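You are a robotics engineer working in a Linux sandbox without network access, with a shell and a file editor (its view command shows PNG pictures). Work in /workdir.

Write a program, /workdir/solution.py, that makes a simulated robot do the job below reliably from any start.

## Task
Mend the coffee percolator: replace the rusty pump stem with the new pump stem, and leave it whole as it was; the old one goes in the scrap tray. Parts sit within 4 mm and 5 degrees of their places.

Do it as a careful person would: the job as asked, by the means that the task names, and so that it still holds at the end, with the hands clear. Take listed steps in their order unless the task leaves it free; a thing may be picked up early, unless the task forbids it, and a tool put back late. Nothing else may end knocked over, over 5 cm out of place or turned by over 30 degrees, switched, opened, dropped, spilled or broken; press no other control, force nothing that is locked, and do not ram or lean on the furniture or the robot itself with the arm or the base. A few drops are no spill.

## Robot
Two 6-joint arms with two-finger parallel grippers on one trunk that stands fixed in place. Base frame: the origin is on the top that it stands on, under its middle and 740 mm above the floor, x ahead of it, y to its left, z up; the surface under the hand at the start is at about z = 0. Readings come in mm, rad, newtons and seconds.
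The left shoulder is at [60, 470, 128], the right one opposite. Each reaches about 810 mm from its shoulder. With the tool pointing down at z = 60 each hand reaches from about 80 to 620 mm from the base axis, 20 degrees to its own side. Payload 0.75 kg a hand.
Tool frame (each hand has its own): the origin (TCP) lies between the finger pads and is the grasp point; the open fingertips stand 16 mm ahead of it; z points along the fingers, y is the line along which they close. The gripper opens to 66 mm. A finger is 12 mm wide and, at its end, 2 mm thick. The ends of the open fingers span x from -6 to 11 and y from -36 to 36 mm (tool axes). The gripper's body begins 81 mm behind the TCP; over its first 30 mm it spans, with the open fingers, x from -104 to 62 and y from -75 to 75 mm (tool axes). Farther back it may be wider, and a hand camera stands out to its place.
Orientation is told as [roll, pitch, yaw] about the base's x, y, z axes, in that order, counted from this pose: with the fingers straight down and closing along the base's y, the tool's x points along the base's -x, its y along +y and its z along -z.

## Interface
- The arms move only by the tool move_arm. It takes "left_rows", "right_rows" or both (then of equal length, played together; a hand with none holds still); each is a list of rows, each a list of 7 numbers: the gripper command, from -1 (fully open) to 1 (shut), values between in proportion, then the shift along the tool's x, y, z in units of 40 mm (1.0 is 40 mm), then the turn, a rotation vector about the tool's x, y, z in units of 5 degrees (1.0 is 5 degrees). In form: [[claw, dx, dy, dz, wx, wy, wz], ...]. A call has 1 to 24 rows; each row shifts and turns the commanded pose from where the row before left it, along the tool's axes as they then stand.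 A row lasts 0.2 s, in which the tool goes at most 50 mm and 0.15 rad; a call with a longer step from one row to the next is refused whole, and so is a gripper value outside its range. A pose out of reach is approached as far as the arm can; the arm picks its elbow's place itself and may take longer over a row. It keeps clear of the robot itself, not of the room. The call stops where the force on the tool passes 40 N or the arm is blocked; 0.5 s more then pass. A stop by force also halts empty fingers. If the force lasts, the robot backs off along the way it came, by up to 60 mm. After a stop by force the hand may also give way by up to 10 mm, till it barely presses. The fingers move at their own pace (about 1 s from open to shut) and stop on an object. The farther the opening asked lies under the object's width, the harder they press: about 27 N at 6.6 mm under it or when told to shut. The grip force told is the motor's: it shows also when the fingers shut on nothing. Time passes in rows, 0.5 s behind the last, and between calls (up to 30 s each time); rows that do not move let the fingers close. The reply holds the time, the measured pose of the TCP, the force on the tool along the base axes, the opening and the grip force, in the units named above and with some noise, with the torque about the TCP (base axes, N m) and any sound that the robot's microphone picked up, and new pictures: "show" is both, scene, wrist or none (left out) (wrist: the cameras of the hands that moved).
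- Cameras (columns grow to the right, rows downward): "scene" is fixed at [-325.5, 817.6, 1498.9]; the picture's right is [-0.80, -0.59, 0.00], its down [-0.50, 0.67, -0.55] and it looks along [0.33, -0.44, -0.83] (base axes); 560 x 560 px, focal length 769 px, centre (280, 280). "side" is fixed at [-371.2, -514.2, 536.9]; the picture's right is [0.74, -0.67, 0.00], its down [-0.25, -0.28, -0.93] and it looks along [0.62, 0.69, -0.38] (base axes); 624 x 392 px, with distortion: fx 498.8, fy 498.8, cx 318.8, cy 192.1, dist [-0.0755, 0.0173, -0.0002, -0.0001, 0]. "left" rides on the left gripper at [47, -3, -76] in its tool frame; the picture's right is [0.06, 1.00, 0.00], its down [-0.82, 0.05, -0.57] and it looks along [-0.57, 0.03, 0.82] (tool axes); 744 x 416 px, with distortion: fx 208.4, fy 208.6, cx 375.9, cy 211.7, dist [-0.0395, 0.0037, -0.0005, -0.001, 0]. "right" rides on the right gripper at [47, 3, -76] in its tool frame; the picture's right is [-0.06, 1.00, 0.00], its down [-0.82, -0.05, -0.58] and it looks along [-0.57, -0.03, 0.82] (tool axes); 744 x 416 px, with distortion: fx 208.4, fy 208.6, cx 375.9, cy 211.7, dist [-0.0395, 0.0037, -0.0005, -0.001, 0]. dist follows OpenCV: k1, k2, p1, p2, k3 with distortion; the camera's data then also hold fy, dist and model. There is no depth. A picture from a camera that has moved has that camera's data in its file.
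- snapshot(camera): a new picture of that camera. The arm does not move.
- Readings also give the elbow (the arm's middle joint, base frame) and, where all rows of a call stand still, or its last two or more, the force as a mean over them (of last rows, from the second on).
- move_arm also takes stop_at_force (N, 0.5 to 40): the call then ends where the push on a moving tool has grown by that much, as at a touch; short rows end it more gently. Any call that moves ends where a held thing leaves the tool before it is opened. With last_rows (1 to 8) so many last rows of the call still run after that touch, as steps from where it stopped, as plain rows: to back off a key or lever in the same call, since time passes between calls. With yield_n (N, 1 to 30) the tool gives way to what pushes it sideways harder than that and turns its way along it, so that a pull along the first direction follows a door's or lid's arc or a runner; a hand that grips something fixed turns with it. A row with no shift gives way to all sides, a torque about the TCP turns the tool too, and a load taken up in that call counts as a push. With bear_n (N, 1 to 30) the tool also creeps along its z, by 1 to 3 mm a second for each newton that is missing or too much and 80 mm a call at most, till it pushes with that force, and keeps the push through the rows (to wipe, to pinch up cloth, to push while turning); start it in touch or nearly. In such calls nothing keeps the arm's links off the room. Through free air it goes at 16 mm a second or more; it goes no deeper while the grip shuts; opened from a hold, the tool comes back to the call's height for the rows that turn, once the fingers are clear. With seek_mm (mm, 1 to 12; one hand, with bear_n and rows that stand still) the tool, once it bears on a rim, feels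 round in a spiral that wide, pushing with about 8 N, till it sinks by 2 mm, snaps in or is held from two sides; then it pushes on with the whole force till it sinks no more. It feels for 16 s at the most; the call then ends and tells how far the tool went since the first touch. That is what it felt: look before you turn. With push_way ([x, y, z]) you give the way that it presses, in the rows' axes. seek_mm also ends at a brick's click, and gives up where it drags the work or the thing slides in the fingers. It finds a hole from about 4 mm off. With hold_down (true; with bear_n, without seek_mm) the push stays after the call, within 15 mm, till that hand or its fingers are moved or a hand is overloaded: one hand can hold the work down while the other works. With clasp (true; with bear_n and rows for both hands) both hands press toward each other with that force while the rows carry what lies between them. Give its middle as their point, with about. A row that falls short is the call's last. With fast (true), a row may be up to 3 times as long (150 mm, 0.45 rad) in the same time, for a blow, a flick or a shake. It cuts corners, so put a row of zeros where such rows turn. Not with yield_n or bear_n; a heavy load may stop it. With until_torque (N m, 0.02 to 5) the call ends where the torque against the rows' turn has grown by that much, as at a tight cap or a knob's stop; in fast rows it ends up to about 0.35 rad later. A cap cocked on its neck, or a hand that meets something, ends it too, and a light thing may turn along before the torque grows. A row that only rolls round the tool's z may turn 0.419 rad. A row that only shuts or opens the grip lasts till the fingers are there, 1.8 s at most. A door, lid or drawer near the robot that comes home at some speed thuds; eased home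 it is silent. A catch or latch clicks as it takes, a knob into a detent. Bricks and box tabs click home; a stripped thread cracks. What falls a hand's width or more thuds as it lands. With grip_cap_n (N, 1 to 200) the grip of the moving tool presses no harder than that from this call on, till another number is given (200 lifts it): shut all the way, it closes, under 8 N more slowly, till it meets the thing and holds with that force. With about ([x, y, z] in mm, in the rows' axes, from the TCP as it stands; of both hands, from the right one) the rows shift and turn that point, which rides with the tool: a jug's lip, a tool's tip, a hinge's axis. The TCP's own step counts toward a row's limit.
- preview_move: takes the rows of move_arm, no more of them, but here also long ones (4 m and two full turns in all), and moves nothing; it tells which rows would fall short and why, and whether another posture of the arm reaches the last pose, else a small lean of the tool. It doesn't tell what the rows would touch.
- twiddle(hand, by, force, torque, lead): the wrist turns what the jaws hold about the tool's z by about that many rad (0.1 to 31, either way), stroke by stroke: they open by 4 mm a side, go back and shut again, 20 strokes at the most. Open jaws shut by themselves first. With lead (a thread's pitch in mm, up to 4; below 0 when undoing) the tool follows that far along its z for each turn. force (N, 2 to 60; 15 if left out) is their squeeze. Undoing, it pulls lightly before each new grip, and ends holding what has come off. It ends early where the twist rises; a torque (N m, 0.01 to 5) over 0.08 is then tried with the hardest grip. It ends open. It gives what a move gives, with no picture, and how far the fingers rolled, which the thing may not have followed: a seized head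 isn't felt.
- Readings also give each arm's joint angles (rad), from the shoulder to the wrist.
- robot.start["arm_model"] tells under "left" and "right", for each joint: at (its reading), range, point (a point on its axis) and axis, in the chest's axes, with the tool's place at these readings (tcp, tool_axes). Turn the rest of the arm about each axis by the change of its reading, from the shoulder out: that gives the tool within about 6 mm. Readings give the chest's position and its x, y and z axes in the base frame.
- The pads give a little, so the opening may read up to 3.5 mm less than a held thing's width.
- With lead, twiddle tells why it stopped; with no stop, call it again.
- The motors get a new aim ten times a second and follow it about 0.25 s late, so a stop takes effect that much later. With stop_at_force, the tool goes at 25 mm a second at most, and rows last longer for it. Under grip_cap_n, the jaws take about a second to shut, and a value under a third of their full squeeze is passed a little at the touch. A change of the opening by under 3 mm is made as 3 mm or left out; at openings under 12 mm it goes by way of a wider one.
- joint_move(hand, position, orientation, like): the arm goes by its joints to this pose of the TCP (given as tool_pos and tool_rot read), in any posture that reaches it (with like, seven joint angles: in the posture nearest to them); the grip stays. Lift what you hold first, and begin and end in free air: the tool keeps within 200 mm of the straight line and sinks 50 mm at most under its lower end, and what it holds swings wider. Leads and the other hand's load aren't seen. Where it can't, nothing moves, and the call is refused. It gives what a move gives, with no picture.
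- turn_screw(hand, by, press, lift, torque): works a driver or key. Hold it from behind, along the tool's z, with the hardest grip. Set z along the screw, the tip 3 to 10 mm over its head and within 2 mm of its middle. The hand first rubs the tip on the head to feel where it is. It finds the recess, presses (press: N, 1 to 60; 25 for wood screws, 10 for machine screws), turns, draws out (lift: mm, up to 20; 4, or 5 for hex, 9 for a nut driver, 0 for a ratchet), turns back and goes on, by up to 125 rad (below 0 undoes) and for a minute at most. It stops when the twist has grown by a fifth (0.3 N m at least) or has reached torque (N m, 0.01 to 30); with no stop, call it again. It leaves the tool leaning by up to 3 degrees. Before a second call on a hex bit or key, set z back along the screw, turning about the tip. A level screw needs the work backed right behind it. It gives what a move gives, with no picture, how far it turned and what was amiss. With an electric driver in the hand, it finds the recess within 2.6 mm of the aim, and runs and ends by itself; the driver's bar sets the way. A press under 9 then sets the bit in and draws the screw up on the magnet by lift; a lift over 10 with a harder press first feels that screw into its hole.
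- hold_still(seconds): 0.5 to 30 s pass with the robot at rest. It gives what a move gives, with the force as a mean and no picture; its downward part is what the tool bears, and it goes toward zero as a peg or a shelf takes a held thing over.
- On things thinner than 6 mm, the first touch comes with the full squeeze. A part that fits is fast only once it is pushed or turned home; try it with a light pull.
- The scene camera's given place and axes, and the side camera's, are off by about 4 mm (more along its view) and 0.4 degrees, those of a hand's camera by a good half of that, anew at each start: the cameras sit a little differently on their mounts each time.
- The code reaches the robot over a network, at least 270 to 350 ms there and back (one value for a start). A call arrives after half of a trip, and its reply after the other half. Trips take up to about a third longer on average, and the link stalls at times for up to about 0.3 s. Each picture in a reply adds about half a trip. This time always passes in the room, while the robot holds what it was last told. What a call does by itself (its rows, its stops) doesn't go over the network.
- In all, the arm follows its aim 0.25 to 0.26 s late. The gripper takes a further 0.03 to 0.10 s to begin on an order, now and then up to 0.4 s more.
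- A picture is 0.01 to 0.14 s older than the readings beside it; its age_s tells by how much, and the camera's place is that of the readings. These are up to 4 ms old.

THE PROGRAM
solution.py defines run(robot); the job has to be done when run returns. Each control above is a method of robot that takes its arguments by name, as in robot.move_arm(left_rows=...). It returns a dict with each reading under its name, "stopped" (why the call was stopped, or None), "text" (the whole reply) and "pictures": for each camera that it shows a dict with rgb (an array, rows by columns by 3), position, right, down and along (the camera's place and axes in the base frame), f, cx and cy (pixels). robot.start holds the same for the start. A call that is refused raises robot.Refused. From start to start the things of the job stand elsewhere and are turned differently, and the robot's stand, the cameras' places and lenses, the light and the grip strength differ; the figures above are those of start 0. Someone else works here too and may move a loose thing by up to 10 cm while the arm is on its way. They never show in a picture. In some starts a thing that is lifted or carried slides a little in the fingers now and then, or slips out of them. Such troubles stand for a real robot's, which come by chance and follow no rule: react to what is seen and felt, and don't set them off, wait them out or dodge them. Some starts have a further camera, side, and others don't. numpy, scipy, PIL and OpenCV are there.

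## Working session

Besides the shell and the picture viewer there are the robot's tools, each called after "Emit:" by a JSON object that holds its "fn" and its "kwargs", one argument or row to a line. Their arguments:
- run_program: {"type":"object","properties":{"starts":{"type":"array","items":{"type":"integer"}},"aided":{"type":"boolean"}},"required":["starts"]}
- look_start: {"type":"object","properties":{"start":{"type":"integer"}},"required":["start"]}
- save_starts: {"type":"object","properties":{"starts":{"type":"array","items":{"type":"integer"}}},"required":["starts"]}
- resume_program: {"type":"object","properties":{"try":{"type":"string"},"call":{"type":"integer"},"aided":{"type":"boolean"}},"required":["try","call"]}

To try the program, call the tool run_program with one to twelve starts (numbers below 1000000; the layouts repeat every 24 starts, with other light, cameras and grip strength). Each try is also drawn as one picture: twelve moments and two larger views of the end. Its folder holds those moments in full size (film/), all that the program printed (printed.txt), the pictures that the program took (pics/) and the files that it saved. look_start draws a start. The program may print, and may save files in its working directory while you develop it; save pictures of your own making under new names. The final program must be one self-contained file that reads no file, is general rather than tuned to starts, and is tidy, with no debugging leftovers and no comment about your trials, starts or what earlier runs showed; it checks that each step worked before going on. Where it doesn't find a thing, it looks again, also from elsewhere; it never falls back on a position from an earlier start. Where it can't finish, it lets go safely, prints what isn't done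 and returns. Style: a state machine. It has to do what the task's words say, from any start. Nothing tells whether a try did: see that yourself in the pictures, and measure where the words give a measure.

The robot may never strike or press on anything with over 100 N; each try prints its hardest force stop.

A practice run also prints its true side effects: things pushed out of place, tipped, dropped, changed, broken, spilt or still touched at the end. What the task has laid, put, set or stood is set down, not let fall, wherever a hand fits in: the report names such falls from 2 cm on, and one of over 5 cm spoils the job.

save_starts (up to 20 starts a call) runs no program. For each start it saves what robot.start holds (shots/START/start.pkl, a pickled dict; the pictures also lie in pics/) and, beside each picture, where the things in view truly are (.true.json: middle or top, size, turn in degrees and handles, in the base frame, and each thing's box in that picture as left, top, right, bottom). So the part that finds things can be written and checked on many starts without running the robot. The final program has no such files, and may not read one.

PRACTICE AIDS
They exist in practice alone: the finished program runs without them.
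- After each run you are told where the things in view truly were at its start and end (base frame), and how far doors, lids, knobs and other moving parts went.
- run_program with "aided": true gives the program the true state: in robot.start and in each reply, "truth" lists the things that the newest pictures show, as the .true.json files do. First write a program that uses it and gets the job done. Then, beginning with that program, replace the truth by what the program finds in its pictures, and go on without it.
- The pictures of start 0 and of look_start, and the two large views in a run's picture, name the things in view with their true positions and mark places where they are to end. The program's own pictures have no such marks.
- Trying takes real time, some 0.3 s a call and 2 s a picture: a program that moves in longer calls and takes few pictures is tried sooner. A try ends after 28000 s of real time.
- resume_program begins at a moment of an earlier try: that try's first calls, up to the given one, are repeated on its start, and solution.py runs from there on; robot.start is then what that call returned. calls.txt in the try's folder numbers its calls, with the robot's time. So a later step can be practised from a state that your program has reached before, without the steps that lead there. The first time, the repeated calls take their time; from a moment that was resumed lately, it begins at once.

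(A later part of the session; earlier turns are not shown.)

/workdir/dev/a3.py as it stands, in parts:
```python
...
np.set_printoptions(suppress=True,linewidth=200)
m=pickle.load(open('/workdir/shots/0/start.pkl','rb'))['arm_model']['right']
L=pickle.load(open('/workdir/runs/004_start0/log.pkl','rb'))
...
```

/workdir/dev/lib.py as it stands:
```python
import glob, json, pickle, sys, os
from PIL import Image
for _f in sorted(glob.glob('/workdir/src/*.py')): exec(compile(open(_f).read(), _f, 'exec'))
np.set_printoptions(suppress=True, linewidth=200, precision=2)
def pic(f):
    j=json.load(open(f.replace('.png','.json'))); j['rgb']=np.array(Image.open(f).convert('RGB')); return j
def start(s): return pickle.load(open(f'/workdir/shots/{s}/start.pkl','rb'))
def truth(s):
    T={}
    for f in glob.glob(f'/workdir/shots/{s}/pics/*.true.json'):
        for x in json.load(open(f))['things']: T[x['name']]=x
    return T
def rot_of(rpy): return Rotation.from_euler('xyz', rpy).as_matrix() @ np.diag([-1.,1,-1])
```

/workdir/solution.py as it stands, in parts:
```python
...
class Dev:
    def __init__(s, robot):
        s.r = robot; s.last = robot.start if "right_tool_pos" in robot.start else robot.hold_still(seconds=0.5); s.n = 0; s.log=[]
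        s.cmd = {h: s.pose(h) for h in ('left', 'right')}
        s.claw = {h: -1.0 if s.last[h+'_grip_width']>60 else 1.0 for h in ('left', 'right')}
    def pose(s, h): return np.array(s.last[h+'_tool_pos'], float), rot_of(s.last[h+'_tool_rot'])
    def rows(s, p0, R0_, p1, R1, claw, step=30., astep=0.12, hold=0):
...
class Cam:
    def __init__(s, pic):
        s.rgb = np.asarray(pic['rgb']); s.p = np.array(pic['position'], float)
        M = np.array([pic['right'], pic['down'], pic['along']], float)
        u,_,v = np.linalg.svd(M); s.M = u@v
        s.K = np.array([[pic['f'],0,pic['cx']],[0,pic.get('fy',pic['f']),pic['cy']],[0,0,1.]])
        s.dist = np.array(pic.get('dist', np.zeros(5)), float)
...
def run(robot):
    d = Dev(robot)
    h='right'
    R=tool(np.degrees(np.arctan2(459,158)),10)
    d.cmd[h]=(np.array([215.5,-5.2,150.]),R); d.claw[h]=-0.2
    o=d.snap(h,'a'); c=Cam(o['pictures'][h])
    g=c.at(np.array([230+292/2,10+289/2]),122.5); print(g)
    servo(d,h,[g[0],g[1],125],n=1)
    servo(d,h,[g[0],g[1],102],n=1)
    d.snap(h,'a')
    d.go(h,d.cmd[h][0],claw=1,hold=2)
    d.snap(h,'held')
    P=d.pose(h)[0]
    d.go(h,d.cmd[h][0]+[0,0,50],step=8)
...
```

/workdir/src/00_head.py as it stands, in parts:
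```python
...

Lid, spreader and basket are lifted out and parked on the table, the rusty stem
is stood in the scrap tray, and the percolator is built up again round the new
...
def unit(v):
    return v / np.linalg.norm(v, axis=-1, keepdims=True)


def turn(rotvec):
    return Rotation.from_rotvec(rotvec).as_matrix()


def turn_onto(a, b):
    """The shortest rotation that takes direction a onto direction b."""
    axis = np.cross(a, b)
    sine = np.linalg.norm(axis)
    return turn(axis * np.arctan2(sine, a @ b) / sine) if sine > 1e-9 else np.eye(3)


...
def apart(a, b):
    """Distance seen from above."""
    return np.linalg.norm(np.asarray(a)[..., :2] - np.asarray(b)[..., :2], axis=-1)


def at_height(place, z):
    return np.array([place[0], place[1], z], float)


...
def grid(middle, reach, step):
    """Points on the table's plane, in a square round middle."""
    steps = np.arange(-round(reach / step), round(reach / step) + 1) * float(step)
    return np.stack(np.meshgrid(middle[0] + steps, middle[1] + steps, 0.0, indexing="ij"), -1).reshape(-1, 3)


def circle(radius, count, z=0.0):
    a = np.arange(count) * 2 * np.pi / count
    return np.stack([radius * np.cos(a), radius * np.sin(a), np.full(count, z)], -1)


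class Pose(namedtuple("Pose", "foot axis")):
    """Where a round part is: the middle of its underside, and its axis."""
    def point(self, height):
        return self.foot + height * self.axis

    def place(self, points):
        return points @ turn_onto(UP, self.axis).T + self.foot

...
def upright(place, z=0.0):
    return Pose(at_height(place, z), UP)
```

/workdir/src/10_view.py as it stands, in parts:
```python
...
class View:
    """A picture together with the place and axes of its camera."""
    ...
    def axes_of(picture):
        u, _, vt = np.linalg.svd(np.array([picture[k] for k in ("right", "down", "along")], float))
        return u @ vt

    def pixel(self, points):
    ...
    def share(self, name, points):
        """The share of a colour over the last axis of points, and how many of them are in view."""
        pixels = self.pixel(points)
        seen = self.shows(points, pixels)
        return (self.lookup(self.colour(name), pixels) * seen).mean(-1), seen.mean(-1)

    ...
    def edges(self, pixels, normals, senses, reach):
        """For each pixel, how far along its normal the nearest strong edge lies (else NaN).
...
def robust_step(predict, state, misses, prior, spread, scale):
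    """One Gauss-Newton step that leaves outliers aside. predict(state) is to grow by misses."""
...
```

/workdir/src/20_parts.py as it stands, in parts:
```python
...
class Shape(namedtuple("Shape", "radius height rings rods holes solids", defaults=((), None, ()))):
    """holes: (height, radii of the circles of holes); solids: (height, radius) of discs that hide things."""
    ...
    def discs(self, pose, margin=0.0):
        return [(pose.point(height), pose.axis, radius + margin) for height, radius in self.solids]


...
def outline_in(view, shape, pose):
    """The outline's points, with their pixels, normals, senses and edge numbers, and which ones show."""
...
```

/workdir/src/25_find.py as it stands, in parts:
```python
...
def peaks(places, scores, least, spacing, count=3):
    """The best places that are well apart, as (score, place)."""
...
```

View /workdir/pics/s.png

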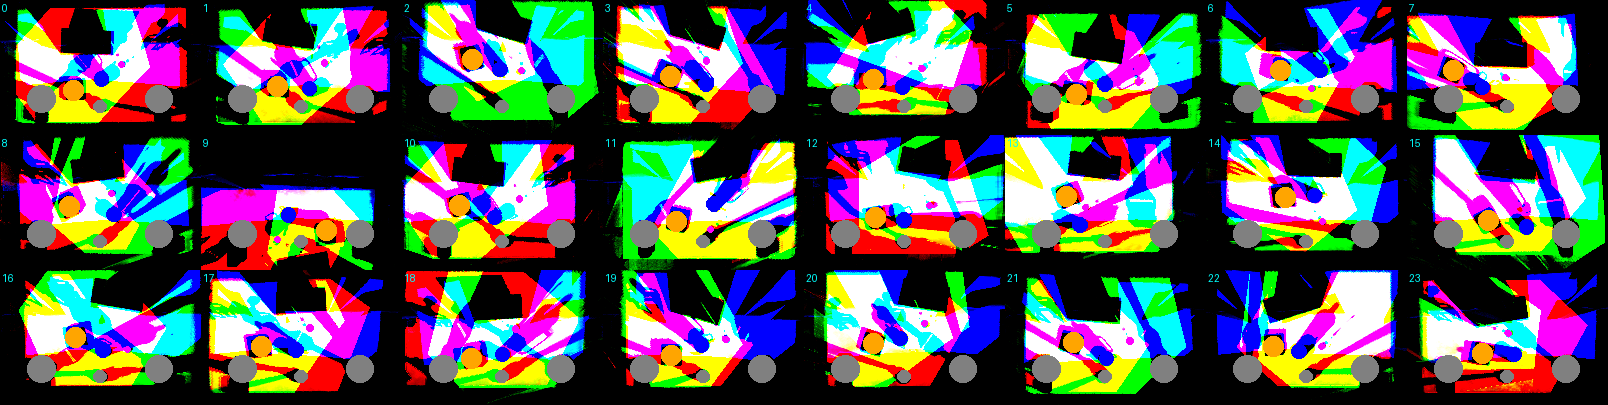

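```bash
cd /workdir/src && cat > 30_arm.py <<'EOF'


# ---------------------------------------------------------------- one arm with its hand and camera

FINGERS_DOWN = np.diag([-1.0, 1.0, -1.0])
FULL_OPENING = 66.0
# The outline of a finger as its camera sees it, in tool axes, with y counted from the pad.
FINGER = np.array([[15.07, 18.36, -18.69], [9.06, 0.09, 16.04], [-0.95, -0.15, 15.4], [-23.72, 6.27, -45.63]])
FINGER_BACK = np.array([[-24.0, 8.0, -70.0], [25.0, 90.0, -62.0], [24.0, 62.0, -40.0], [18.0, 30.0, -27.0]])


class Trouble(Exception):
    """A step did not work."""


class Arm:
    """Poses are those read, but turned about the TCP by the hand's skew, so that upright things look upright."""

    def __init__(self, robot, side):
        self.robot, self.side = robot, side
        start = robot.start
        joints = np.array(start["arm_model"][side]["point"], float)
        self.shoulder = joints[1] + start["chest position"]
        self.stretch = np.linalg.norm(joints[3] - joints[1]) + np.linalg.norm(joints[5] - joints[3]) - 18
        self.hand_length = np.linalg.norm(start["arm_model"][side]["tcp"] - joints[5])
        self.home = self.shoulder + (230, 0, 190)
        self.skew, self.skews = np.eye(3), []
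        self.read(start)
        self.aim = (self.tcp, self.read_axes)
        self.claw = -1.0
        picture = start["pictures"][side]
        self.lens = self.read_axes.T @ (picture["position"] - self.tcp)
        self.lens_axes = View.axes_of(picture) @ self.read_axes
        self.lens_error = None

    def read(self, reply):
        self.tcp = np.array(reply[self.side + "_tool_pos"], float)
        self.read_axes = Rotation.from_euler("xyz", reply[self.side + "_tool_rot"]).as_matrix() @ FINGERS_DOWN
        self.opening = reply[self.side + "_grip_width"]

    @property
    def axes(self):
        return self.read_axes @ self.skew

    def to_hand(self, pose):
        return Pose(self.axes.T @ (pose.foot - self.tcp), self.axes.T @ pose.axis)

    def from_hand(self, pose):
        return Pose(self.tcp + self.axes @ pose.foot, self.axes @ pose.axis)

    # -- seeing

    def look(self):
        return self.view_of(self.robot.snapshot(camera=self.side)["pictures"][self.side])

    def view_of(self, picture):
        self.read_axes = View.axes_of(picture).T @ self.lens_axes
        self.tcp = picture["position"] - self.read_axes @ self.lens
        if self.lens_error is None:
            self.lens_error = self.measure_lens(picture)
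        lens = self.lens + (0 if self.lens_error is None else self.lens_error)
        fingers = View(picture, lens, self.lens_axes)
        view = View(picture, self.tcp + self.axes @ lens, self.lens_axes @ self.axes.T)
        for sign in (-1, 1):
            corners = (np.r_[FINGER, FINGER_BACK] + (0, self.opening / 2, 0)) * (1, sign, 1)
            cv2.fillPoly(view.clear, [np.rint(fingers.pixel(corners)).astype(np.int32)], 0)
        view.clear = cv2.erode(view.clear, np.ones((7, 7), np.uint8))
        return view

    def measure_lens(self, picture):
        """How far the camera sits off its given place, from where it sees the fingers; None if unsure."""
        view = View(picture, self.lens, self.lens_axes)
        sides = np.diff(FINGER, axis=0)
        points = (FINGER[:-1, None] + sides[:, None] * np.linspace(0.12, 0.88, 12)[:, None]).reshape(-1, 3)
        points, tangents = points + (0, self.opening / 2, 0), np.repeat(sides, 12, 0)
        points, tangents = np.r_[points * (1, -1, 1), points], np.r_[tangents * (1, -1, 1), tangents]
        error = np.zeros(3)
        for reach in (16, 12, 8, 5, 3, 2):
            pixels = view.pixel(points - error)
            normals = unit(view.pixel(points - error + 0.01 * tangents) - pixels)[:, ::-1] * (1, -1)
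            normals[len(points) // 2:] *= -1
            misses = view.edges(pixels, normals, np.tile(LIGHTER, (len(points), 1)), reach)
            used = np.isfinite(misses)
            error, left = robust_step(lambda e: (view.pixel(points[used] - e) * normals[used]).sum(1), error,
                                      misses[used], np.zeros(3), np.full(3, 3.0), max(0.8, 0.6 * reach))
        return error if (abs(left) < 0.8).sum() > 0.7 * len(points) else None

    def level(self, pose, trust=1.0):
        """Learn the hand's skew from a thing known to stand upright; returns the thing's mended pose."""
        in_hand = self.to_hand(pose)
        self.skew = self.read_axes.T @ turn_onto(pose.axis, unit(trust * UP + (1 - trust) * pose.axis)) @ self.axes
        self.skews = [s for s in self.skews if apart(s[0], self.tcp) > 60] + [(self.tcp, self.skew)]
        return self.from_hand(in_hand)

    # -- reach

    def attitude(self, place, tilt, swing=0.0):
        """Tool axes with the fingers leaning by tilt degrees away from the shoulder."""
        way = np.asarray(place)[:2] - self.shoulder[:2]
        heading = np.degrees(np.arctan2(way[1], way[0])) + swing
        return Rotation.from_euler("yz", [-tilt, heading], degrees=True).as_matrix() @ FINGERS_DOWN

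    def within_reach(self, tcp, read_axes):
        """The nearest place to tcp, at the same height, that the wrist can serve."""
        wrist = tcp - self.hand_length * read_axes[:, 2] - self.shoulder
        room = np.sqrt(max((self.stretch + 8) ** 2 - wrist[2] ** 2, 0))
        return tcp - unit(wrist * (1, 1, 0)) * max(np.linalg.norm(wrist[:2]) - room, 0)

    def tilt_for(self, place, z):
        """The least lean of the hand, in degrees, with which the TCP gets to height z over place."""
        out = apart(place, self.shoulder)
        for tilt in range(10, 41, 2):
            sine, cosine = np.sin(np.radians(tilt)), np.cos(np.radians(tilt))
            wrist = np.hypot(out - self.hand_length * sine, z + self.hand_length * cosine - self.shoulder[2])
            if out > 200 and wrist < self.stretch:
                return tilt
        return np.inf

    # -- moving

    def rows_to(self, tcp, read_axes, pace):
        (start, axes), rows = self.aim, []
        twist = Rotation.from_matrix(axes.T @ read_axes).as_rotvec()
        count = int(max(1, np.ceil(np.linalg.norm(tcp - start) / pace), np.ceil(np.linalg.norm(twist) / 0.11)))
        for k in range(count):
            shift = (axes @ turn(twist * k / count)).T @ (tcp - start) / count
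            rows.append([self.claw, *(shift / 40).tolist(), *(np.degrees(twist) / count / 5).tolist()])
        return rows

    def play(self, rows, **options):
        """Run rows; returns why they were stopped, or None."""
        for first in range(0, len(rows), 24):
            reply = self.robot.move_arm(**{self.side + "_rows": rows[first:first + 24]}, show="none", **options)
            self.read(reply)
            if reply["stopped"] or "short" in reply["text"]:
                self.aim = (self.tcp, self.read_axes)
                return reply["stopped"] or "out of reach"
        return None

    def command(self, poses, pace, **options):
        rows = []
        for tcp, read_axes in poses:
            tcp = self.within_reach(tcp, read_axes)
            rows += self.rows_to(tcp, read_axes, pace)
            self.aim = (tcp, read_axes)
        return self.play(rows, **options)

    def follow(self, poses, pace):
        stopped = self.command(poses, pace)
        if stopped:
            raise Trouble(f"the {self.side} arm was stopped: {stopped}")

    def travel(self, tcp, axes, over, pace=32.0):
        """Up to the height over, across, and down to tcp."""
        if self.skews:
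            self.skew = min(self.skews, key=lambda s: apart(s[0], tcp))[1]
        here, poses = self.aim[0], []
        goal = (np.asarray(tcp, float), axes @ self.skew.T)
        if here[2] < over - 5:
            poses.append((at_height(here, over), self.aim[1]))
        if goal[0][2] < over - 5:
            poses.append((at_height(tcp, over), goal[1]))
        self.follow(poses + [goal], pace)

    def nudge(self, shift, axes=None, pace=14.0):
        """Move by shift from where the hand is; the aim keeps its lead over the soft joints."""
        aim_axes = self.aim[1] if axes is None else axes @ self.axes.T @ self.aim[1]
        self.follow([(self.aim[0] + shift, aim_axes)], pace)

    def feel_down(self, depth, pace=2.5, force=7.0):
        """Sink by depth at the most; tells whether something was touched."""
        stopped = self.command([(self.aim[0] - depth * UP, self.aim[1])], pace, stop_at_force=force)
        return bool(stopped)

    def set_opening(self, opening):
        self.claw = float(np.clip(1 - 2 * opening / FULL_OPENING, -1, 1))

    def grip(self, opening):
        self.set_opening(opening)
        self.play([[self.claw, 0, 0, 0, 0, 0, 0]] * 2)
        return self.opening

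    def go_home(self):
        if apart(self.tcp, self.home) > 30 or self.tcp[2] < self.home[2] - 40:
            self.set_opening(FULL_OPENING)
            self.travel(self.home, self.attitude(self.home, 5), over=max(self.tcp[2], 235), pace=40.0)
EOF
cat > 40_job.py <<'EOF'


# ---------------------------------------------------------------- the job

CLEAR = 152.0  # a carried part's underside passes over the open pot and a standing stem at this height
STEM_TIP = Shape(25.0, 118.0, [Ring(4.2, 117, 24), Ring(12, 56, 24)], [Rod(4.4, 70, 112, 10)], solids=STEM.solids)


class Part:
    def __init__(self, name, shape, seat, grip, width, opening, where):
        self.name, self.shape = name, shape
        self.seat = seat        # height of its underside in the percolator
        self.grip = grip        # height of the TCP over its underside when it is held
        self.width = width      # what the fingers then read
        self.opening = opening  # how wide they come
        self.where = where      # "pot", "table", "tray" or "hand"
        self.pose = None        # where it stands, or its pose in the hand

    @property
    def carry_height(self):
        return CLEAR + self.grip


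class Job:
    def __init__(self, robot):
        self.robot = robot
        self.arms = [Arm(robot, "left"), Arm(robot, "right")]
        self.lid = Part("lid", LID, 118, 39, 27.8, 56, "pot")
        self.spreader = Part("spreader", SPREADER, 100, 21.5, 18.9, 38, "pot")
        self.basket = Part("basket", BASKET, 60, 41, 16.6, 36, "pot")
        self.old = Part("rusty stem", STEM, 4, 107, 8.1, 36, "pot")
        self.new = Part("new stem", STEM, 4, 107, 8.1, 44, "table")
        self.parts = [self.lid, self.spreader, self.basket, self.old, self.new]
        self.pot = self.tray = None
        self.room_views, self.hand_views = [], []

    # -- finding

    def look_round(self):
        self.room_views = [View(self.robot.snapshot(camera=name)["pictures"][name])
                           for name in ("scene", "side") if name in self.robot.start["pictures"]]

    def rough_places(self, score, step, least, views):
        places = grid((250, 0), 620, step)
        places = places[(places[:, 0] > -160) & (places[:, 0] < 680) & (apart(places, (0, 0)) > 75)]
        found = sorted((p for view in views for p in peaks(places, score(view, places), least, 90)), key=lambda p: -p[0])
        return [p for k, (_, p) in enumerate(found) if all(apart(p, q) > 45 for _, q in found[:k])]

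    def survey(self):
        start = self.robot.start["pictures"]
        first = [View(start[name]) for name in ("scene", "side") if name in start]
        self.hand_views = [arm.view_of(start[arm.side]) for arm in self.arms]
        for arm in self.arms:
            arm.go_home()
            self.hand_views.append(arm.look())
        self.look_round()
        self.room_views += first
        self.pot = upright(self.rough_places(pot_score, 12, 0.6, self.room_views)[0])
        self.tray = self.rough_places(tray_score, 15, 0.5, self.room_views)[0]
        self.new.pose = upright(self.rough_places(stem_score, 7, 0.3, self.room_views + self.hand_views)[0])

    def free_spot(self, part, arms, cost, most_tilt):
        """A clear place on the table that these arms reach."""
        places = grid((250, 0), 700, 10)
        side = int(np.sqrt(len(places)))
        table = np.max([v.share("table", places[:, None])[0] for v in self.room_views + self.hand_views], 0) > 0.5
        free = ndimage.binary_closing(table.reshape(side, side), iterations=1)
        by_tray = (apart(places, self.tray) < 1.5 * TRAY_HALF).reshape(side, side)
        room = ndimage.distance_transform_edt(free | by_tray).ravel() * 10
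        tall = part.grip > 90
        gaps = [room - part.shape.radius - 25, apart(places, self.tray) - 135 - part.shape.radius,
                apart(places, self.pot.foot) - (160 if tall else 230), apart(places, (0, 0)) - 170, places[:, 0] - 110]
        gaps += [apart(places, arm.shoulder) - 235 for arm in self.arms]
        for other in self.parts:
            if other is not part and other.where == "table":
                wide = 150 if other.shape is STEM and not tall else other.shape.radius + part.shape.radius + 30
                gaps.append(apart(places, other.pose.foot) - wide)
        costs = np.where(np.min(gaps, 0) > 0, cost(places) + 4 * np.maximum(140 - room, 0), np.inf)
        for k in np.argsort(costs)[:np.isfinite(costs).sum()]:
            if all(arm.tilt_for(places[k], part.carry_height) <= most_tilt for arm in arms):
                return places[k]
        raise Trouble(f"there is no clear place for the {part.name}")

    # -- seeing from close by

    def see_pot(self, arm, view, reach, level=False):
        seen = sight(view, POT, upright(self.pot.foot, self.pot.foot[2]), reach, (5 if reach > 10 else 2, 4 if level else 0.05))
        if seen.support < 0.6:
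            raise Trouble("the pot is not where it was")
        self.pot = arm.level(seen.pose) if level else seen.pose

    def see(self, arm, part, reach):
        """The pose of a part that stands in the pot or on the table."""
        view = arm.look()
        give = (6 if reach > 10 else 2, 4)
        if part.where == "pot" and part is not self.lid:
            in_hand = arm.to_hand(Pose(view.position, UP))
            self.see_pot(arm, view, reach, level=part.shape is STEM)
            expected = Pose(self.pot.point(part.seat), UP)
            if part.shape is STEM:
                view = arm.again(view)
                seen = sight(view, STEM_TIP, expected, 8, (0.5, 1.5))
                return seen.pose if seen.support > 0.5 else expected
            seen = sight(view, part.shape, expected, 6, (2, 4))
        else:
            expected = Pose(self.pot.point(part.seat), UP) if part.where == "pot" else upright(part.pose.foot, part.pose.foot[2])
            seen = sight(view, part.shape, expected, reach, give)
        if seen.support < 0.55:
            raise Trouble(f"the {part.name} is not where it was")
        pose = arm.level(seen.pose)
        if part.where == "pot" and part is self.lid:
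            self.pot = upright(pose.foot, pose.foot[2] - part.seat)
        elif part.where != "pot":
            part.pose = pose
        return pose

    def see_held(self, arm, part, view):
        """Measure how the part sits in the hand, and let it hide what is behind it."""
        seen = sight(view, part.shape, arm.from_hand(part.pose), 5, (2.5, 4))
        if seen.support < 0.5:
            raise Trouble(f"the {part.name} is not in the hand as it was")
        part.pose = arm.to_hand(seen.pose)
        view.discs = part.shape.discs(seen.pose, 2.0) + [(seen.pose.point(2), seen.pose.axis, part.shape.radius + 1.5)]

    # -- handling

    def clear_way(self, arm):
        for other in self.arms:
            if other is not arm:
                other.go_home()

    def take(self, arm, part, tilt):
        self.clear_way(arm)
        pose = Pose(self.pot.point(part.seat), UP) if part.where == "pot" else part.pose
        arm.set_opening(FULL_OPENING)
        height = max(pose.foot[2] + part.grip + 75, 125)
        arm.travel(at_height(pose.foot, height), arm.attitude(pose.foot, tilt), over=205, pace=40.0)
        pose = self.see(arm, part, 60)
        axes = arm.attitude(pose.foot, tilt)
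        arm.set_opening(part.opening)
        for rise, reach in ((50, 14), (24, 6)):
            arm.nudge(pose.point(part.grip + rise) - arm.tcp, axes)
            pose = self.see(arm, part, reach)
        for rise in (11, 0):
            arm.nudge(pose.point(part.grip + rise) - arm.tcp, pace=7.0)
        if arm.tcp[2] > pose.point(part.grip)[2] + 2:
            arm.nudge(pose.point(part.grip) - arm.tcp)
        in_hand = arm.to_hand(pose)
        if abs(arm.grip(0) - part.width) > 2.5:
            raise Trouble(f"the fingers missed the {part.name}")
        part.pose, part.where = in_hand, "hand"
        arm.follow([(at_height(arm.aim[0], part.carry_height + 6), arm.aim[1])], 14.0)
        self.see_held(arm, part, arm.look())

    def upright_axes(self, arm, part, place, tilt):
        axes = arm.attitude(place, tilt)
        return turn_onto(axes @ part.pose.axis, UP) @ axes

    def let_go(self, arm, part, where):
        pose = arm.from_hand(part.pose)
        arm.grip(part.width + 16)
        part.pose, part.where = upright(pose.foot, pose.foot[2]), where
        arm.follow([(at_height(arm.aim[0], pose.foot[2] + part.shape.height + 45), arm.aim[1])], 14.0)

    def set_down(self, arm, part, place, tilt, where="table"):
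        axes = self.upright_axes(arm, part, place, tilt)
        arm.travel(place + 22 * UP - axes @ part.pose.foot, axes, over=part.carry_height, pace=25.0)
        if not arm.feel_down(45):
            raise Trouble(f"the {part.name} did not meet the table")
        self.let_go(arm, part, where)
        part.pose = self.see(arm, part, 12)

    def put_in(self, arm, part, tilt):
        stem = part.shape is STEM
        mouth = 125.0 if part is self.lid else 4.0 + 4 if stem else 122.0
        axes = self.upright_axes(arm, part, self.pot.foot, tilt)
        outward = unit((self.pot.foot - arm.shoulder) * (1, 1, 0))
        aside = 35 * outward if part is self.lid else 0
        arm.travel(self.pot.point(CLEAR + 5) + aside - axes @ part.pose.foot, axes, over=part.carry_height, pace=25.0)
        rises = (120, 75, 40, 20, 7) if stem else (20, 12, 5)
        for k, rise in enumerate(rises):
            if k == 0 or part is not self.lid:
                view = arm.look()
                if not stem or rise > 60:
                    self.see_held(arm, part, view)
                self.see_pot(arm, view, 25 if k == 0 else 5)
            goal = self.pot.point(mouth + rise) + (0 if stem or part is self.lid else self.tip_offset)
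            axes = self.upright_axes(arm, part, self.pot.foot, tilt) if k < 2 else arm.axes
            arm.nudge(goal - axes @ part.pose.foot - arm.tcp, axes, pace=8.0)
        self.before = goal - arm.from_hand(part.pose).foot
        arm.feel_down(arm.from_hand(part.pose).foot[2] - self.pot.point(part.seat)[2] + 12, pace=3.0)
        gap = arm.from_hand(part.pose).foot[2] - self.pot.point(part.seat)[2]
        print("put_in", part.name, "before", self.before.round(1), "gap", round(gap, 1))
        if gap > 4:
            raise Trouble(f"the {part.name} did not go in")
        self.let_go(arm, part, "pot")
        pose = self.see(arm, part, 6)
        if stem or part is self.basket:
            tip = pose.point(118) if stem else self.see(arm, self.new, 6).point(118)
            self.tip_offset = (tip - self.pot.foot) * (1, 1, 0)
            print("tip offset", self.tip_offset.round(1))

    def best_arm(self, part, *places):
        tilts = [max(arm.tilt_for(place, part.carry_height) for place in places) for arm in self.arms]
        return min(zip(self.arms, tilts), key=lambda a: (a[1], apart(a[0].shoulder, places[0])))

    def run(self):
        self.survey()
        print(self.pot, self.tray, self.new.pose)
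        for part in (self.lid, self.spreader, self.basket):
            arm, tilt = self.best_arm(part, self.pot.foot)
            self.take(arm, part, tilt)
            spot = self.free_spot(part, [arm], lambda p: apart(p, self.pot.foot) + 0.5 * apart(p, arm.shoulder), tilt)
            self.set_down(arm, part, spot, tilt)
        for part in (self.old, self.new):
            while part.where != ("tray" if part is self.old else "pot"):
                source = self.pot.foot if part.where == "pot" else part.pose.foot
                goal = self.tray if part is self.old else self.pot.foot
                arm, tilt = self.best_arm(part, source, goal)
                if tilt > 24:
                    spot = self.free_spot(part, self.arms, lambda p: np.max([apart(p, a.shoulder) for a in self.arms], 0), 30)
                    arm, tilt = self.best_arm(part, source, spot)
                    self.take(arm, part, tilt)
                    self.set_down(arm, part, spot, tilt)
                elif part is self.old:
                    self.take(arm, part, tilt)
                    self.set_down(arm, part, at_height(self.tray, 4), tilt, "tray")
                else:
                    self.take(arm, part, tilt)
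                    self.put_in(arm, part, tilt)
        for part in (self.basket, self.spreader, self.lid):
            arm, tilt = self.best_arm(part, part.pose.foot, self.pot.foot)
            self.take(arm, part, tilt)
            self.put_in(arm, part, tilt)
        for arm in self.arms:
            arm.go_home()


def run(robot):
    try:
        Job(robot).run()
    except Trouble as trouble:
        print("Not done:", trouble)
EOF
python3 - <<'EOF'
s=open('30_arm.py').read()
s=s.replace('''    def measure_lens(''','''    def again(self, view):
        """The same picture, with the skew as it is now known."""
        view.position = self.tcp + self.axes @ (self.lens + (0 if self.lens_error is None else self.lens_error))
        view.axes = self.lens_axes @ self.axes.T
        return view

    def measure_lens(''')
open('30_arm.py','w').write(s)
EOF
cd ../dev; cat > hook.py <<'EOF'


# ================= development hooks (not in the final file)
import pickle as _pk, traceback as _tb
np.set_printoptions(suppress=True, precision=1, linewidth=220)
_S = dict(n=0, truth=None, t=0, calls=0, k=0)
def _name(shape):
    return next((k for k, v in globals().items() if v is shape and k.isupper()), '?')
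def _overlay(view, shape, pose, tag):
    _, px, nr, se, _, seen = outline_in(view, shape, pose)
    lo = np.clip(px.min(0) - 25, 0, None).astype(int); hi = (px.max(0) + 25).astype(int)
    im = (np.clip(view.rgb, 0, 1) ** 0.8 * 255).astype(np.uint8)[lo[1]:hi[1], lo[0]:hi[0], ::-1]
    if im.size == 0: return
    z = 420 / max(im.shape[:2]); im = cv2.resize(im, None, fx=z, fy=z, interpolation=cv2.INTER_CUBIC)
    for p, s in zip((px - lo + 0.5) * z - 0.5, seen):
        if s: cv2.circle(im, (int(p[0] * 8), int(p[1] * 8)), 8, (0, 255, 0), -1, cv2.LINE_AA, 3)
    cv2.imwrite(f'o_{tag}.jpg', im)
_sight = sight
def sight(view, shape, expected, reach, give, *a, **k):
    r = _sight(view, shape, expected, reach, give, *a, **k)
    _S['k'] += 1; tag = '%03d' % _S['k']
    print(f'   #{tag} pic{getattr(view,"n","?")} {_name(shape)} r{reach:.0f} sup {r.support:.2f} n {r.points} h {r.holes} foot {r.pose.foot} d {r.pose.foot - expected.foot} lean {np.degrees(r.pose.axis[:2])}')
    try:
        _overlay(view, shape, r.pose, tag)
        _pk.dump(dict(n=getattr(view,"n",None), position=view.position, axes=view.axes, clear=np.packbits(view.clear), discs=view.discs, shape=_name(shape), expected=tuple(expected), reach=reach, give=give, result=tuple(r.pose), support=r.support, truth=_S['truth']), open(f'f_{tag}.pkl', 'wb'))
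    except Exception as e: print('overlay', e)
    return r
_view_of = Arm.view_of
def _vo(self, picture):
    v = _view_of(self, picture); _S['n'] += 1; v.n = _S['n']
    _pk.dump({k: (x if k != 'rgb' else cv2.imencode('.png', np.ascontiguousarray(x))[1]) for k, x in picture.items()}, open('p_%03d.pkl' % v.n, 'wb'))
    return v
Arm.view_of = _vo
class _Robot:
    def __init__(s, r): s.r = r; s.start = r.start; s.Refused = r.Refused
    def __getattr__(s, name):
        f = getattr(s.r, name)
        def g(**k):
            o = f(**k)
            if name != 'preview_move': _S['calls'] += 1
            if 'truth' in o and o['truth']: _S['truth'] = o['truth']
            if 'time' in o: _S['t'] = o['time']; _S['o'] = o
            extra = [l for l in o['text'].split('\n') if not l.startswith(('time', 'left_', 'right_', 'chest', 'taken', 'truth', 'left joints', 'right joints', 'every row'))]
            if extra or o['stopped']: print('   !!', name, o['stopped'], [e[:200] for e in extra])
            return o
        return g
_play = Arm.play
def _pl(self, rows, **k):
    r = _play(self, rows, **k)
    print(f'  c{_S["calls"]} t{_S["t"]} {self.side[0]} n{len(rows)} tcp {self.tcp} lag {self.tcp - self.aim[0]} F {np.array(_S["o"][self.side + "_wrist_force"])} w {self.opening} skew {np.degrees(Rotation.from_matrix(self.skew).as_rotvec())}')
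    return r
Arm.play = _pl
def _wrap(name):
    f = getattr(Job, name)
    def g(self, *a, **k):
        print('>>', name, [getattr(x, 'name', getattr(x, 'side', x)) for x in a if not callable(x)])
        r = f(self, *a, **k)
        if _S['truth']: print('   TRUE', [(x['name'].split()[0][:5]+x['name'].split()[-1][:4], [int(c) for c in x['centre']], x['tilt']) for x in _S['truth'] if 'centre' in x and x['name'] not in ('leaflet',)])
        return r
    setattr(Job, name, g)
for _n in ('take', 'set_down', 'put_in'): _wrap(_n)
_run = run
def run(robot):
    try: _run(_Robot(robot))
    except Exception: print(_tb.format_exc())
EOF
cat > build.sh <<'EOF'
#!/bin/bash
cd /workdir; cat src/*.py > solution.py; [ "$1" = final ] || cat dev/hook.py >> solution.py; python3 -m py_compile solution.py && wc -l solution.py
EOF
chmod +x build.sh; ./build.sh; cat > t_lens.py <<'EOF'
from lib import *
class R: pass
for s in range(24):
    r=R(); r.start=start(s); o=[]
    for h in ('left','right'):
        a=Arm(r,h); v=a.view_of(r.start['pictures'][h]); o.append((a.lens,a.lens_error))
    print(s,*o[0],*o[1])
im=(v.rgb*255).astype(np.uint8); im[v.clear==0,0]=120; Image.fromarray(im).save('/workdir/pics/s.png')
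EOF
python3 t_lens.py
```

```text
927 solution.py
0 [ 46.84  -2.97 -75.98] [ 0.18  0.96 -0.49] [ 46.51   3.94 -75.84] [ 1.72  0.04 -3.22]
1 [ 46.91  -3.16 -76.33] [ 1.99 -1.09 -3.22] [ 47.2    4.2  -75.71] [-1.54 -1.37  1.22]
2 [ 47.32  -2.82 -76.03] [ 1.17 -0.87  2.43] [ 46.17   2.46 -76.13] [ 5.46  0.38 -3.  ]
3 [ 46.87  -2.72 -75.92] [-0.6   1.33 -1.1 ] [ 47.47   1.92 -75.89] [ 0.15  0.47 -2.83]
4 [ 47.27  -2.6  -76.1 ] [ 1.59  0.11 -3.42] [ 47.42   1.93 -75.6 ] [ 0.19 -1.15 -1.85]
5 [ 47.07  -3.03 -75.92] [-1.97 -0.12  2.91] [ 46.32   2.95 -76.21] [ 2.26  0.88 -1.02]
6 [ 47.07  -2.47 -75.93] [ 3.7  -0.35  1.8 ] [ 47.63   2.11 -75.99] [-2.45  0.48  2.2 ]
7 [ 47.01  -3.29 -75.86] [-2.29  2.8   3.03] [ 46.23   3.31 -76.11] [ 4.22 -0.8  -2.79]
8 [ 47.42  -2.32 -76.12] [ 1.03  1.33 -4.96] [ 46.32   1.63 -76.01] [1.1  1.16 0.17]
9 [ 46.46  -3.01 -75.96] [ 0.92  3.01 -0.57] [ 47.23   3.82 -75.85] [-1.2 -0.8  1.4]
10 [ 46.92  -2.61 -76.27] [-3.4  -1.73  2.26] [ 48.2    3.08 -75.87] [-1.78  0.69  2.49]
11 [ 46.97  -3.02 -76.13] [-0.55  1.97  1.  ] [ 46.61   4.1  -76.01] [-1.6  -2.07  3.18]
12 [ 47.35  -2.68 -76.08] [-1.62  1.97  1.  ] [ 46.12   2.22 -76.01] [-1.22  0.41  1.55]
13 [ 46.77  -2.71 -76.36] [ 1.04 -0.46 -0.84] [ 47.35   4.04 -75.74] [-5.96 -1.1   3.41]
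14 [ 46.77  -2.81 -76.04] [ 0.29 -1.14  0.5 ] [ 48.17   3.48 -76.01] [-4.26 -2.25  3.48]
15 [ 47.12  -2.46 -76.24] [-4.07  1.83  3.55] [ 48.01   1.85 -76.03] [-1.91  0.92  2.25]
16 [ 47.27  -3.23 -76.12] [-1.81 -1.51 -1.12] [ 46.02   3.42 -75.84] [ 1.98 -0.62 -3.06]
17 [ 46.75  -3.08 -75.96] [-2.14 -0.51  2.28] [ 46.71   3.37 -75.94] [ 1.89 -1.76  2.19]
18 [ 47.32  -2.98 -76.01] [-0.26  1.32 -0.87] [ 46.17   1.87 -75.73] [ 2.53  1.7  -2.58]
19 [ 46.98  -2.42 -76.21] [ 1.02  1.26 -1.66] [ 48.47   2.18 -76.  ] [-3.03  0.52 -0.13]
20 [ 46.93  -3.38 -76.12] [-0.32 -0.83 -1.08] [ 46.64   3.77 -75.89] [ 2.43 -0.83 -0.93]
21 [ 47.42  -3.12 -76.41] [-1.41 -1.94  3.14] [ 45.95   2.61 -76.08] [ 6.34  2.16 -2.9 ]
22 [ 46.91  -2.86 -76.06] [ 0.62  0.98 -1.73] [ 46.51   3.35 -75.85] [ 1.37 -1.75 -1.13]
23 [ 46.91  -2.97 -76.12] [-0.34  0.95 -2.18] [ 46.47   3.88 -75.83] [ 0.37 -2.63  1.43]
```

View /workdir/pics/s.png

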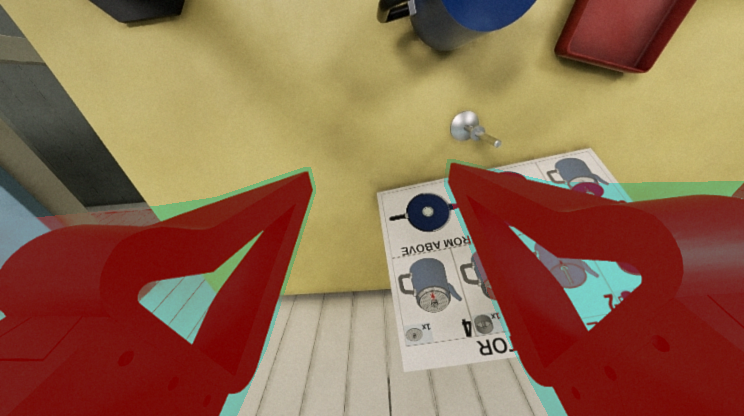

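```bash
cd /workdir; ls; ls src dev runs; wc -l src/*; cat dev/build.sh; cat dev/hook.py
```

```text
__pycache__
dev
pics
runs
shots
solution.py
src
start0
dev:
a1.py
a2.py
a3.py
a4.py
a5.py
a6.py
an.py
base.py
build.sh
e1.py
e2.py
e3.py
e4.py
e5.py
hook.py
lib.py
sheet.py
t_find.py
t_lens.py
t_map.py

runs:
003_start0
004_start0
005_start0
006_start0
007_start0

src:
00_head.py
10_view.py
20_parts.py
25_find.py
30_arm.py
40_job.py
   77 src/00_head.py
  135 src/10_view.py
  159 src/20_parts.py
   56 src/25_find.py
  192 src/30_arm.py
  243 src/40_job.py
  862 total
#!/bin/bash
cd /workdir; cat src/*.py > solution.py; [ "$1" = final ] || cat dev/hook.py >> solution.py; python3 -m py_compile solution.py && wc -l solution.py


# ================= development hooks (not in the final file)
import pickle as _pk, traceback as _tb
np.set_printoptions(suppress=True, precision=1, linewidth=220)
_S = dict(n=0, truth=None, t=0, calls=0, k=0)
def _name(shape):
    return next((k for k, v in globals().items() if v is shape and k.isupper()), '?')
def _overlay(view, shape, pose, tag):
    _, px, nr, se, _, seen = outline_in(view, shape, pose)
    lo = np.clip(px.min(0) - 25, 0, None).astype(int); hi = (px.max(0) + 25).astype(int)
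    im = (np.clip(view.rgb, 0, 1) ** 0.8 * 255).astype(np.uint8)[lo[1]:hi[1], lo[0]:hi[0], ::-1]
    if im.size == 0: return
    z = 420 / max(im.shape[:2]); im = cv2.resize(im, None, fx=z, fy=z, interpolation=cv2.INTER_CUBIC)
    for p, s in zip((px - lo + 0.5) * z - 0.5, seen):
        if s: cv2.circle(im, (int(p[0] * 8), int(p[1] * 8)), 8, (0, 255, 0), -1, cv2.LINE_AA, 3)
    cv2.imwrite(f'o_{tag}.jpg', im)
_sight = sight
def sight(view, shape, expected, reach, give, *a, **k):
    r = _sight(view, shape, expected, reach, give, *a, **k)
    _S['k'] += 1; tag = '%03d' % _S['k']
    print(f'   #{tag} pic{getattr(view,"n","?")} {_name(shape)} r{reach:.0f} sup {r.support:.2f} n {r.points} h {r.holes} foot {r.pose.foot} d {r.pose.foot - expected.foot} lean {np.degrees(r.pose.axis[:2])}')
    try:
        _overlay(view, shape, r.pose, tag)
        _pk.dump(dict(n=getattr(view,"n",None), position=view.position, axes=view.axes, clear=np.packbits(view.clear), discs=view.discs, shape=_name(shape), expected=tuple(expected), reach=reach, give=give, result=tuple(r.pose), support=r.support, truth=_S['truth']), open(f'f_{tag}.pkl', 'wb'))
    except Exception as e: print('overlay', e)
    return r
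_view_of = Arm.view_of
def _vo(self, picture):
    v = _view_of(self, picture); _S['n'] += 1; v.n = _S['n']
    _pk.dump({k: (x if k != 'rgb' else cv2.imencode('.png', np.ascontiguousarray(x))[1]) for k, x in picture.items()}, open('p_%03d.pkl' % v.n, 'wb'))
    return v
Arm.view_of = _vo
class _Robot:
    def __init__(s, r): s.r = r; s.start = r.start; s.Refused = r.Refused
    def __getattr__(s, name):
        f = getattr(s.r, name)
        def g(**k):
            o = f(**k)
            if name != 'preview_move': _S['calls'] += 1
            if 'truth' in o and o['truth']: _S['truth'] = o['truth']
            if 'time' in o: _S['t'] = o['time']; _S['o'] = o
            extra = [l for l in o['text'].split('\n') if not l.startswith(('time', 'left_', 'right_', 'chest', 'taken', 'truth', 'left joints', 'right joints', 'every row'))]
            if extra or o['stopped']: print('   !!', name, o['stopped'], [e[:200] for e in extra])
            return o
        return g
_play = Arm.play
def _pl(self, rows, **k):
    r = _play(self, rows, **k)
    print(f'  c{_S["calls"]} t{_S["t"]} {self.side[0]} n{len(rows)} tcp {self.tcp} lag {self.tcp - self.aim[0]} F {np.array(_S["o"][self.side + "_wrist_force"])} w {self.opening} skew {np.degrees(Rotation.from_matrix(self.skew).as_rotvec())}')
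    return r
Arm.play = _pl
def _wrap(name):
    f = getattr(Job, name)
    def g(self, *a, **k):
        print('>>', name, [getattr(x, 'name', getattr(x, 'side', x)) for x in a if not callable(x)])
        r = f(self, *a, **k)
        if _S['truth']: print('   TRUE', [(x['name'].split()[0][:5]+x['name'].split()[-1][:4], [int(c) for c in x['centre']], x['tilt']) for x in _S['truth'] if 'centre' in x and x['name'] not in ('leaflet',)])
        return r
    setattr(Job, name, g)
for _n in ('take', 'set_down', 'put_in'): _wrap(_n)
_run = run
def run(robot):
    try: _run(_Robot(robot))
    except Exception: print(_tb.format_exc())
```

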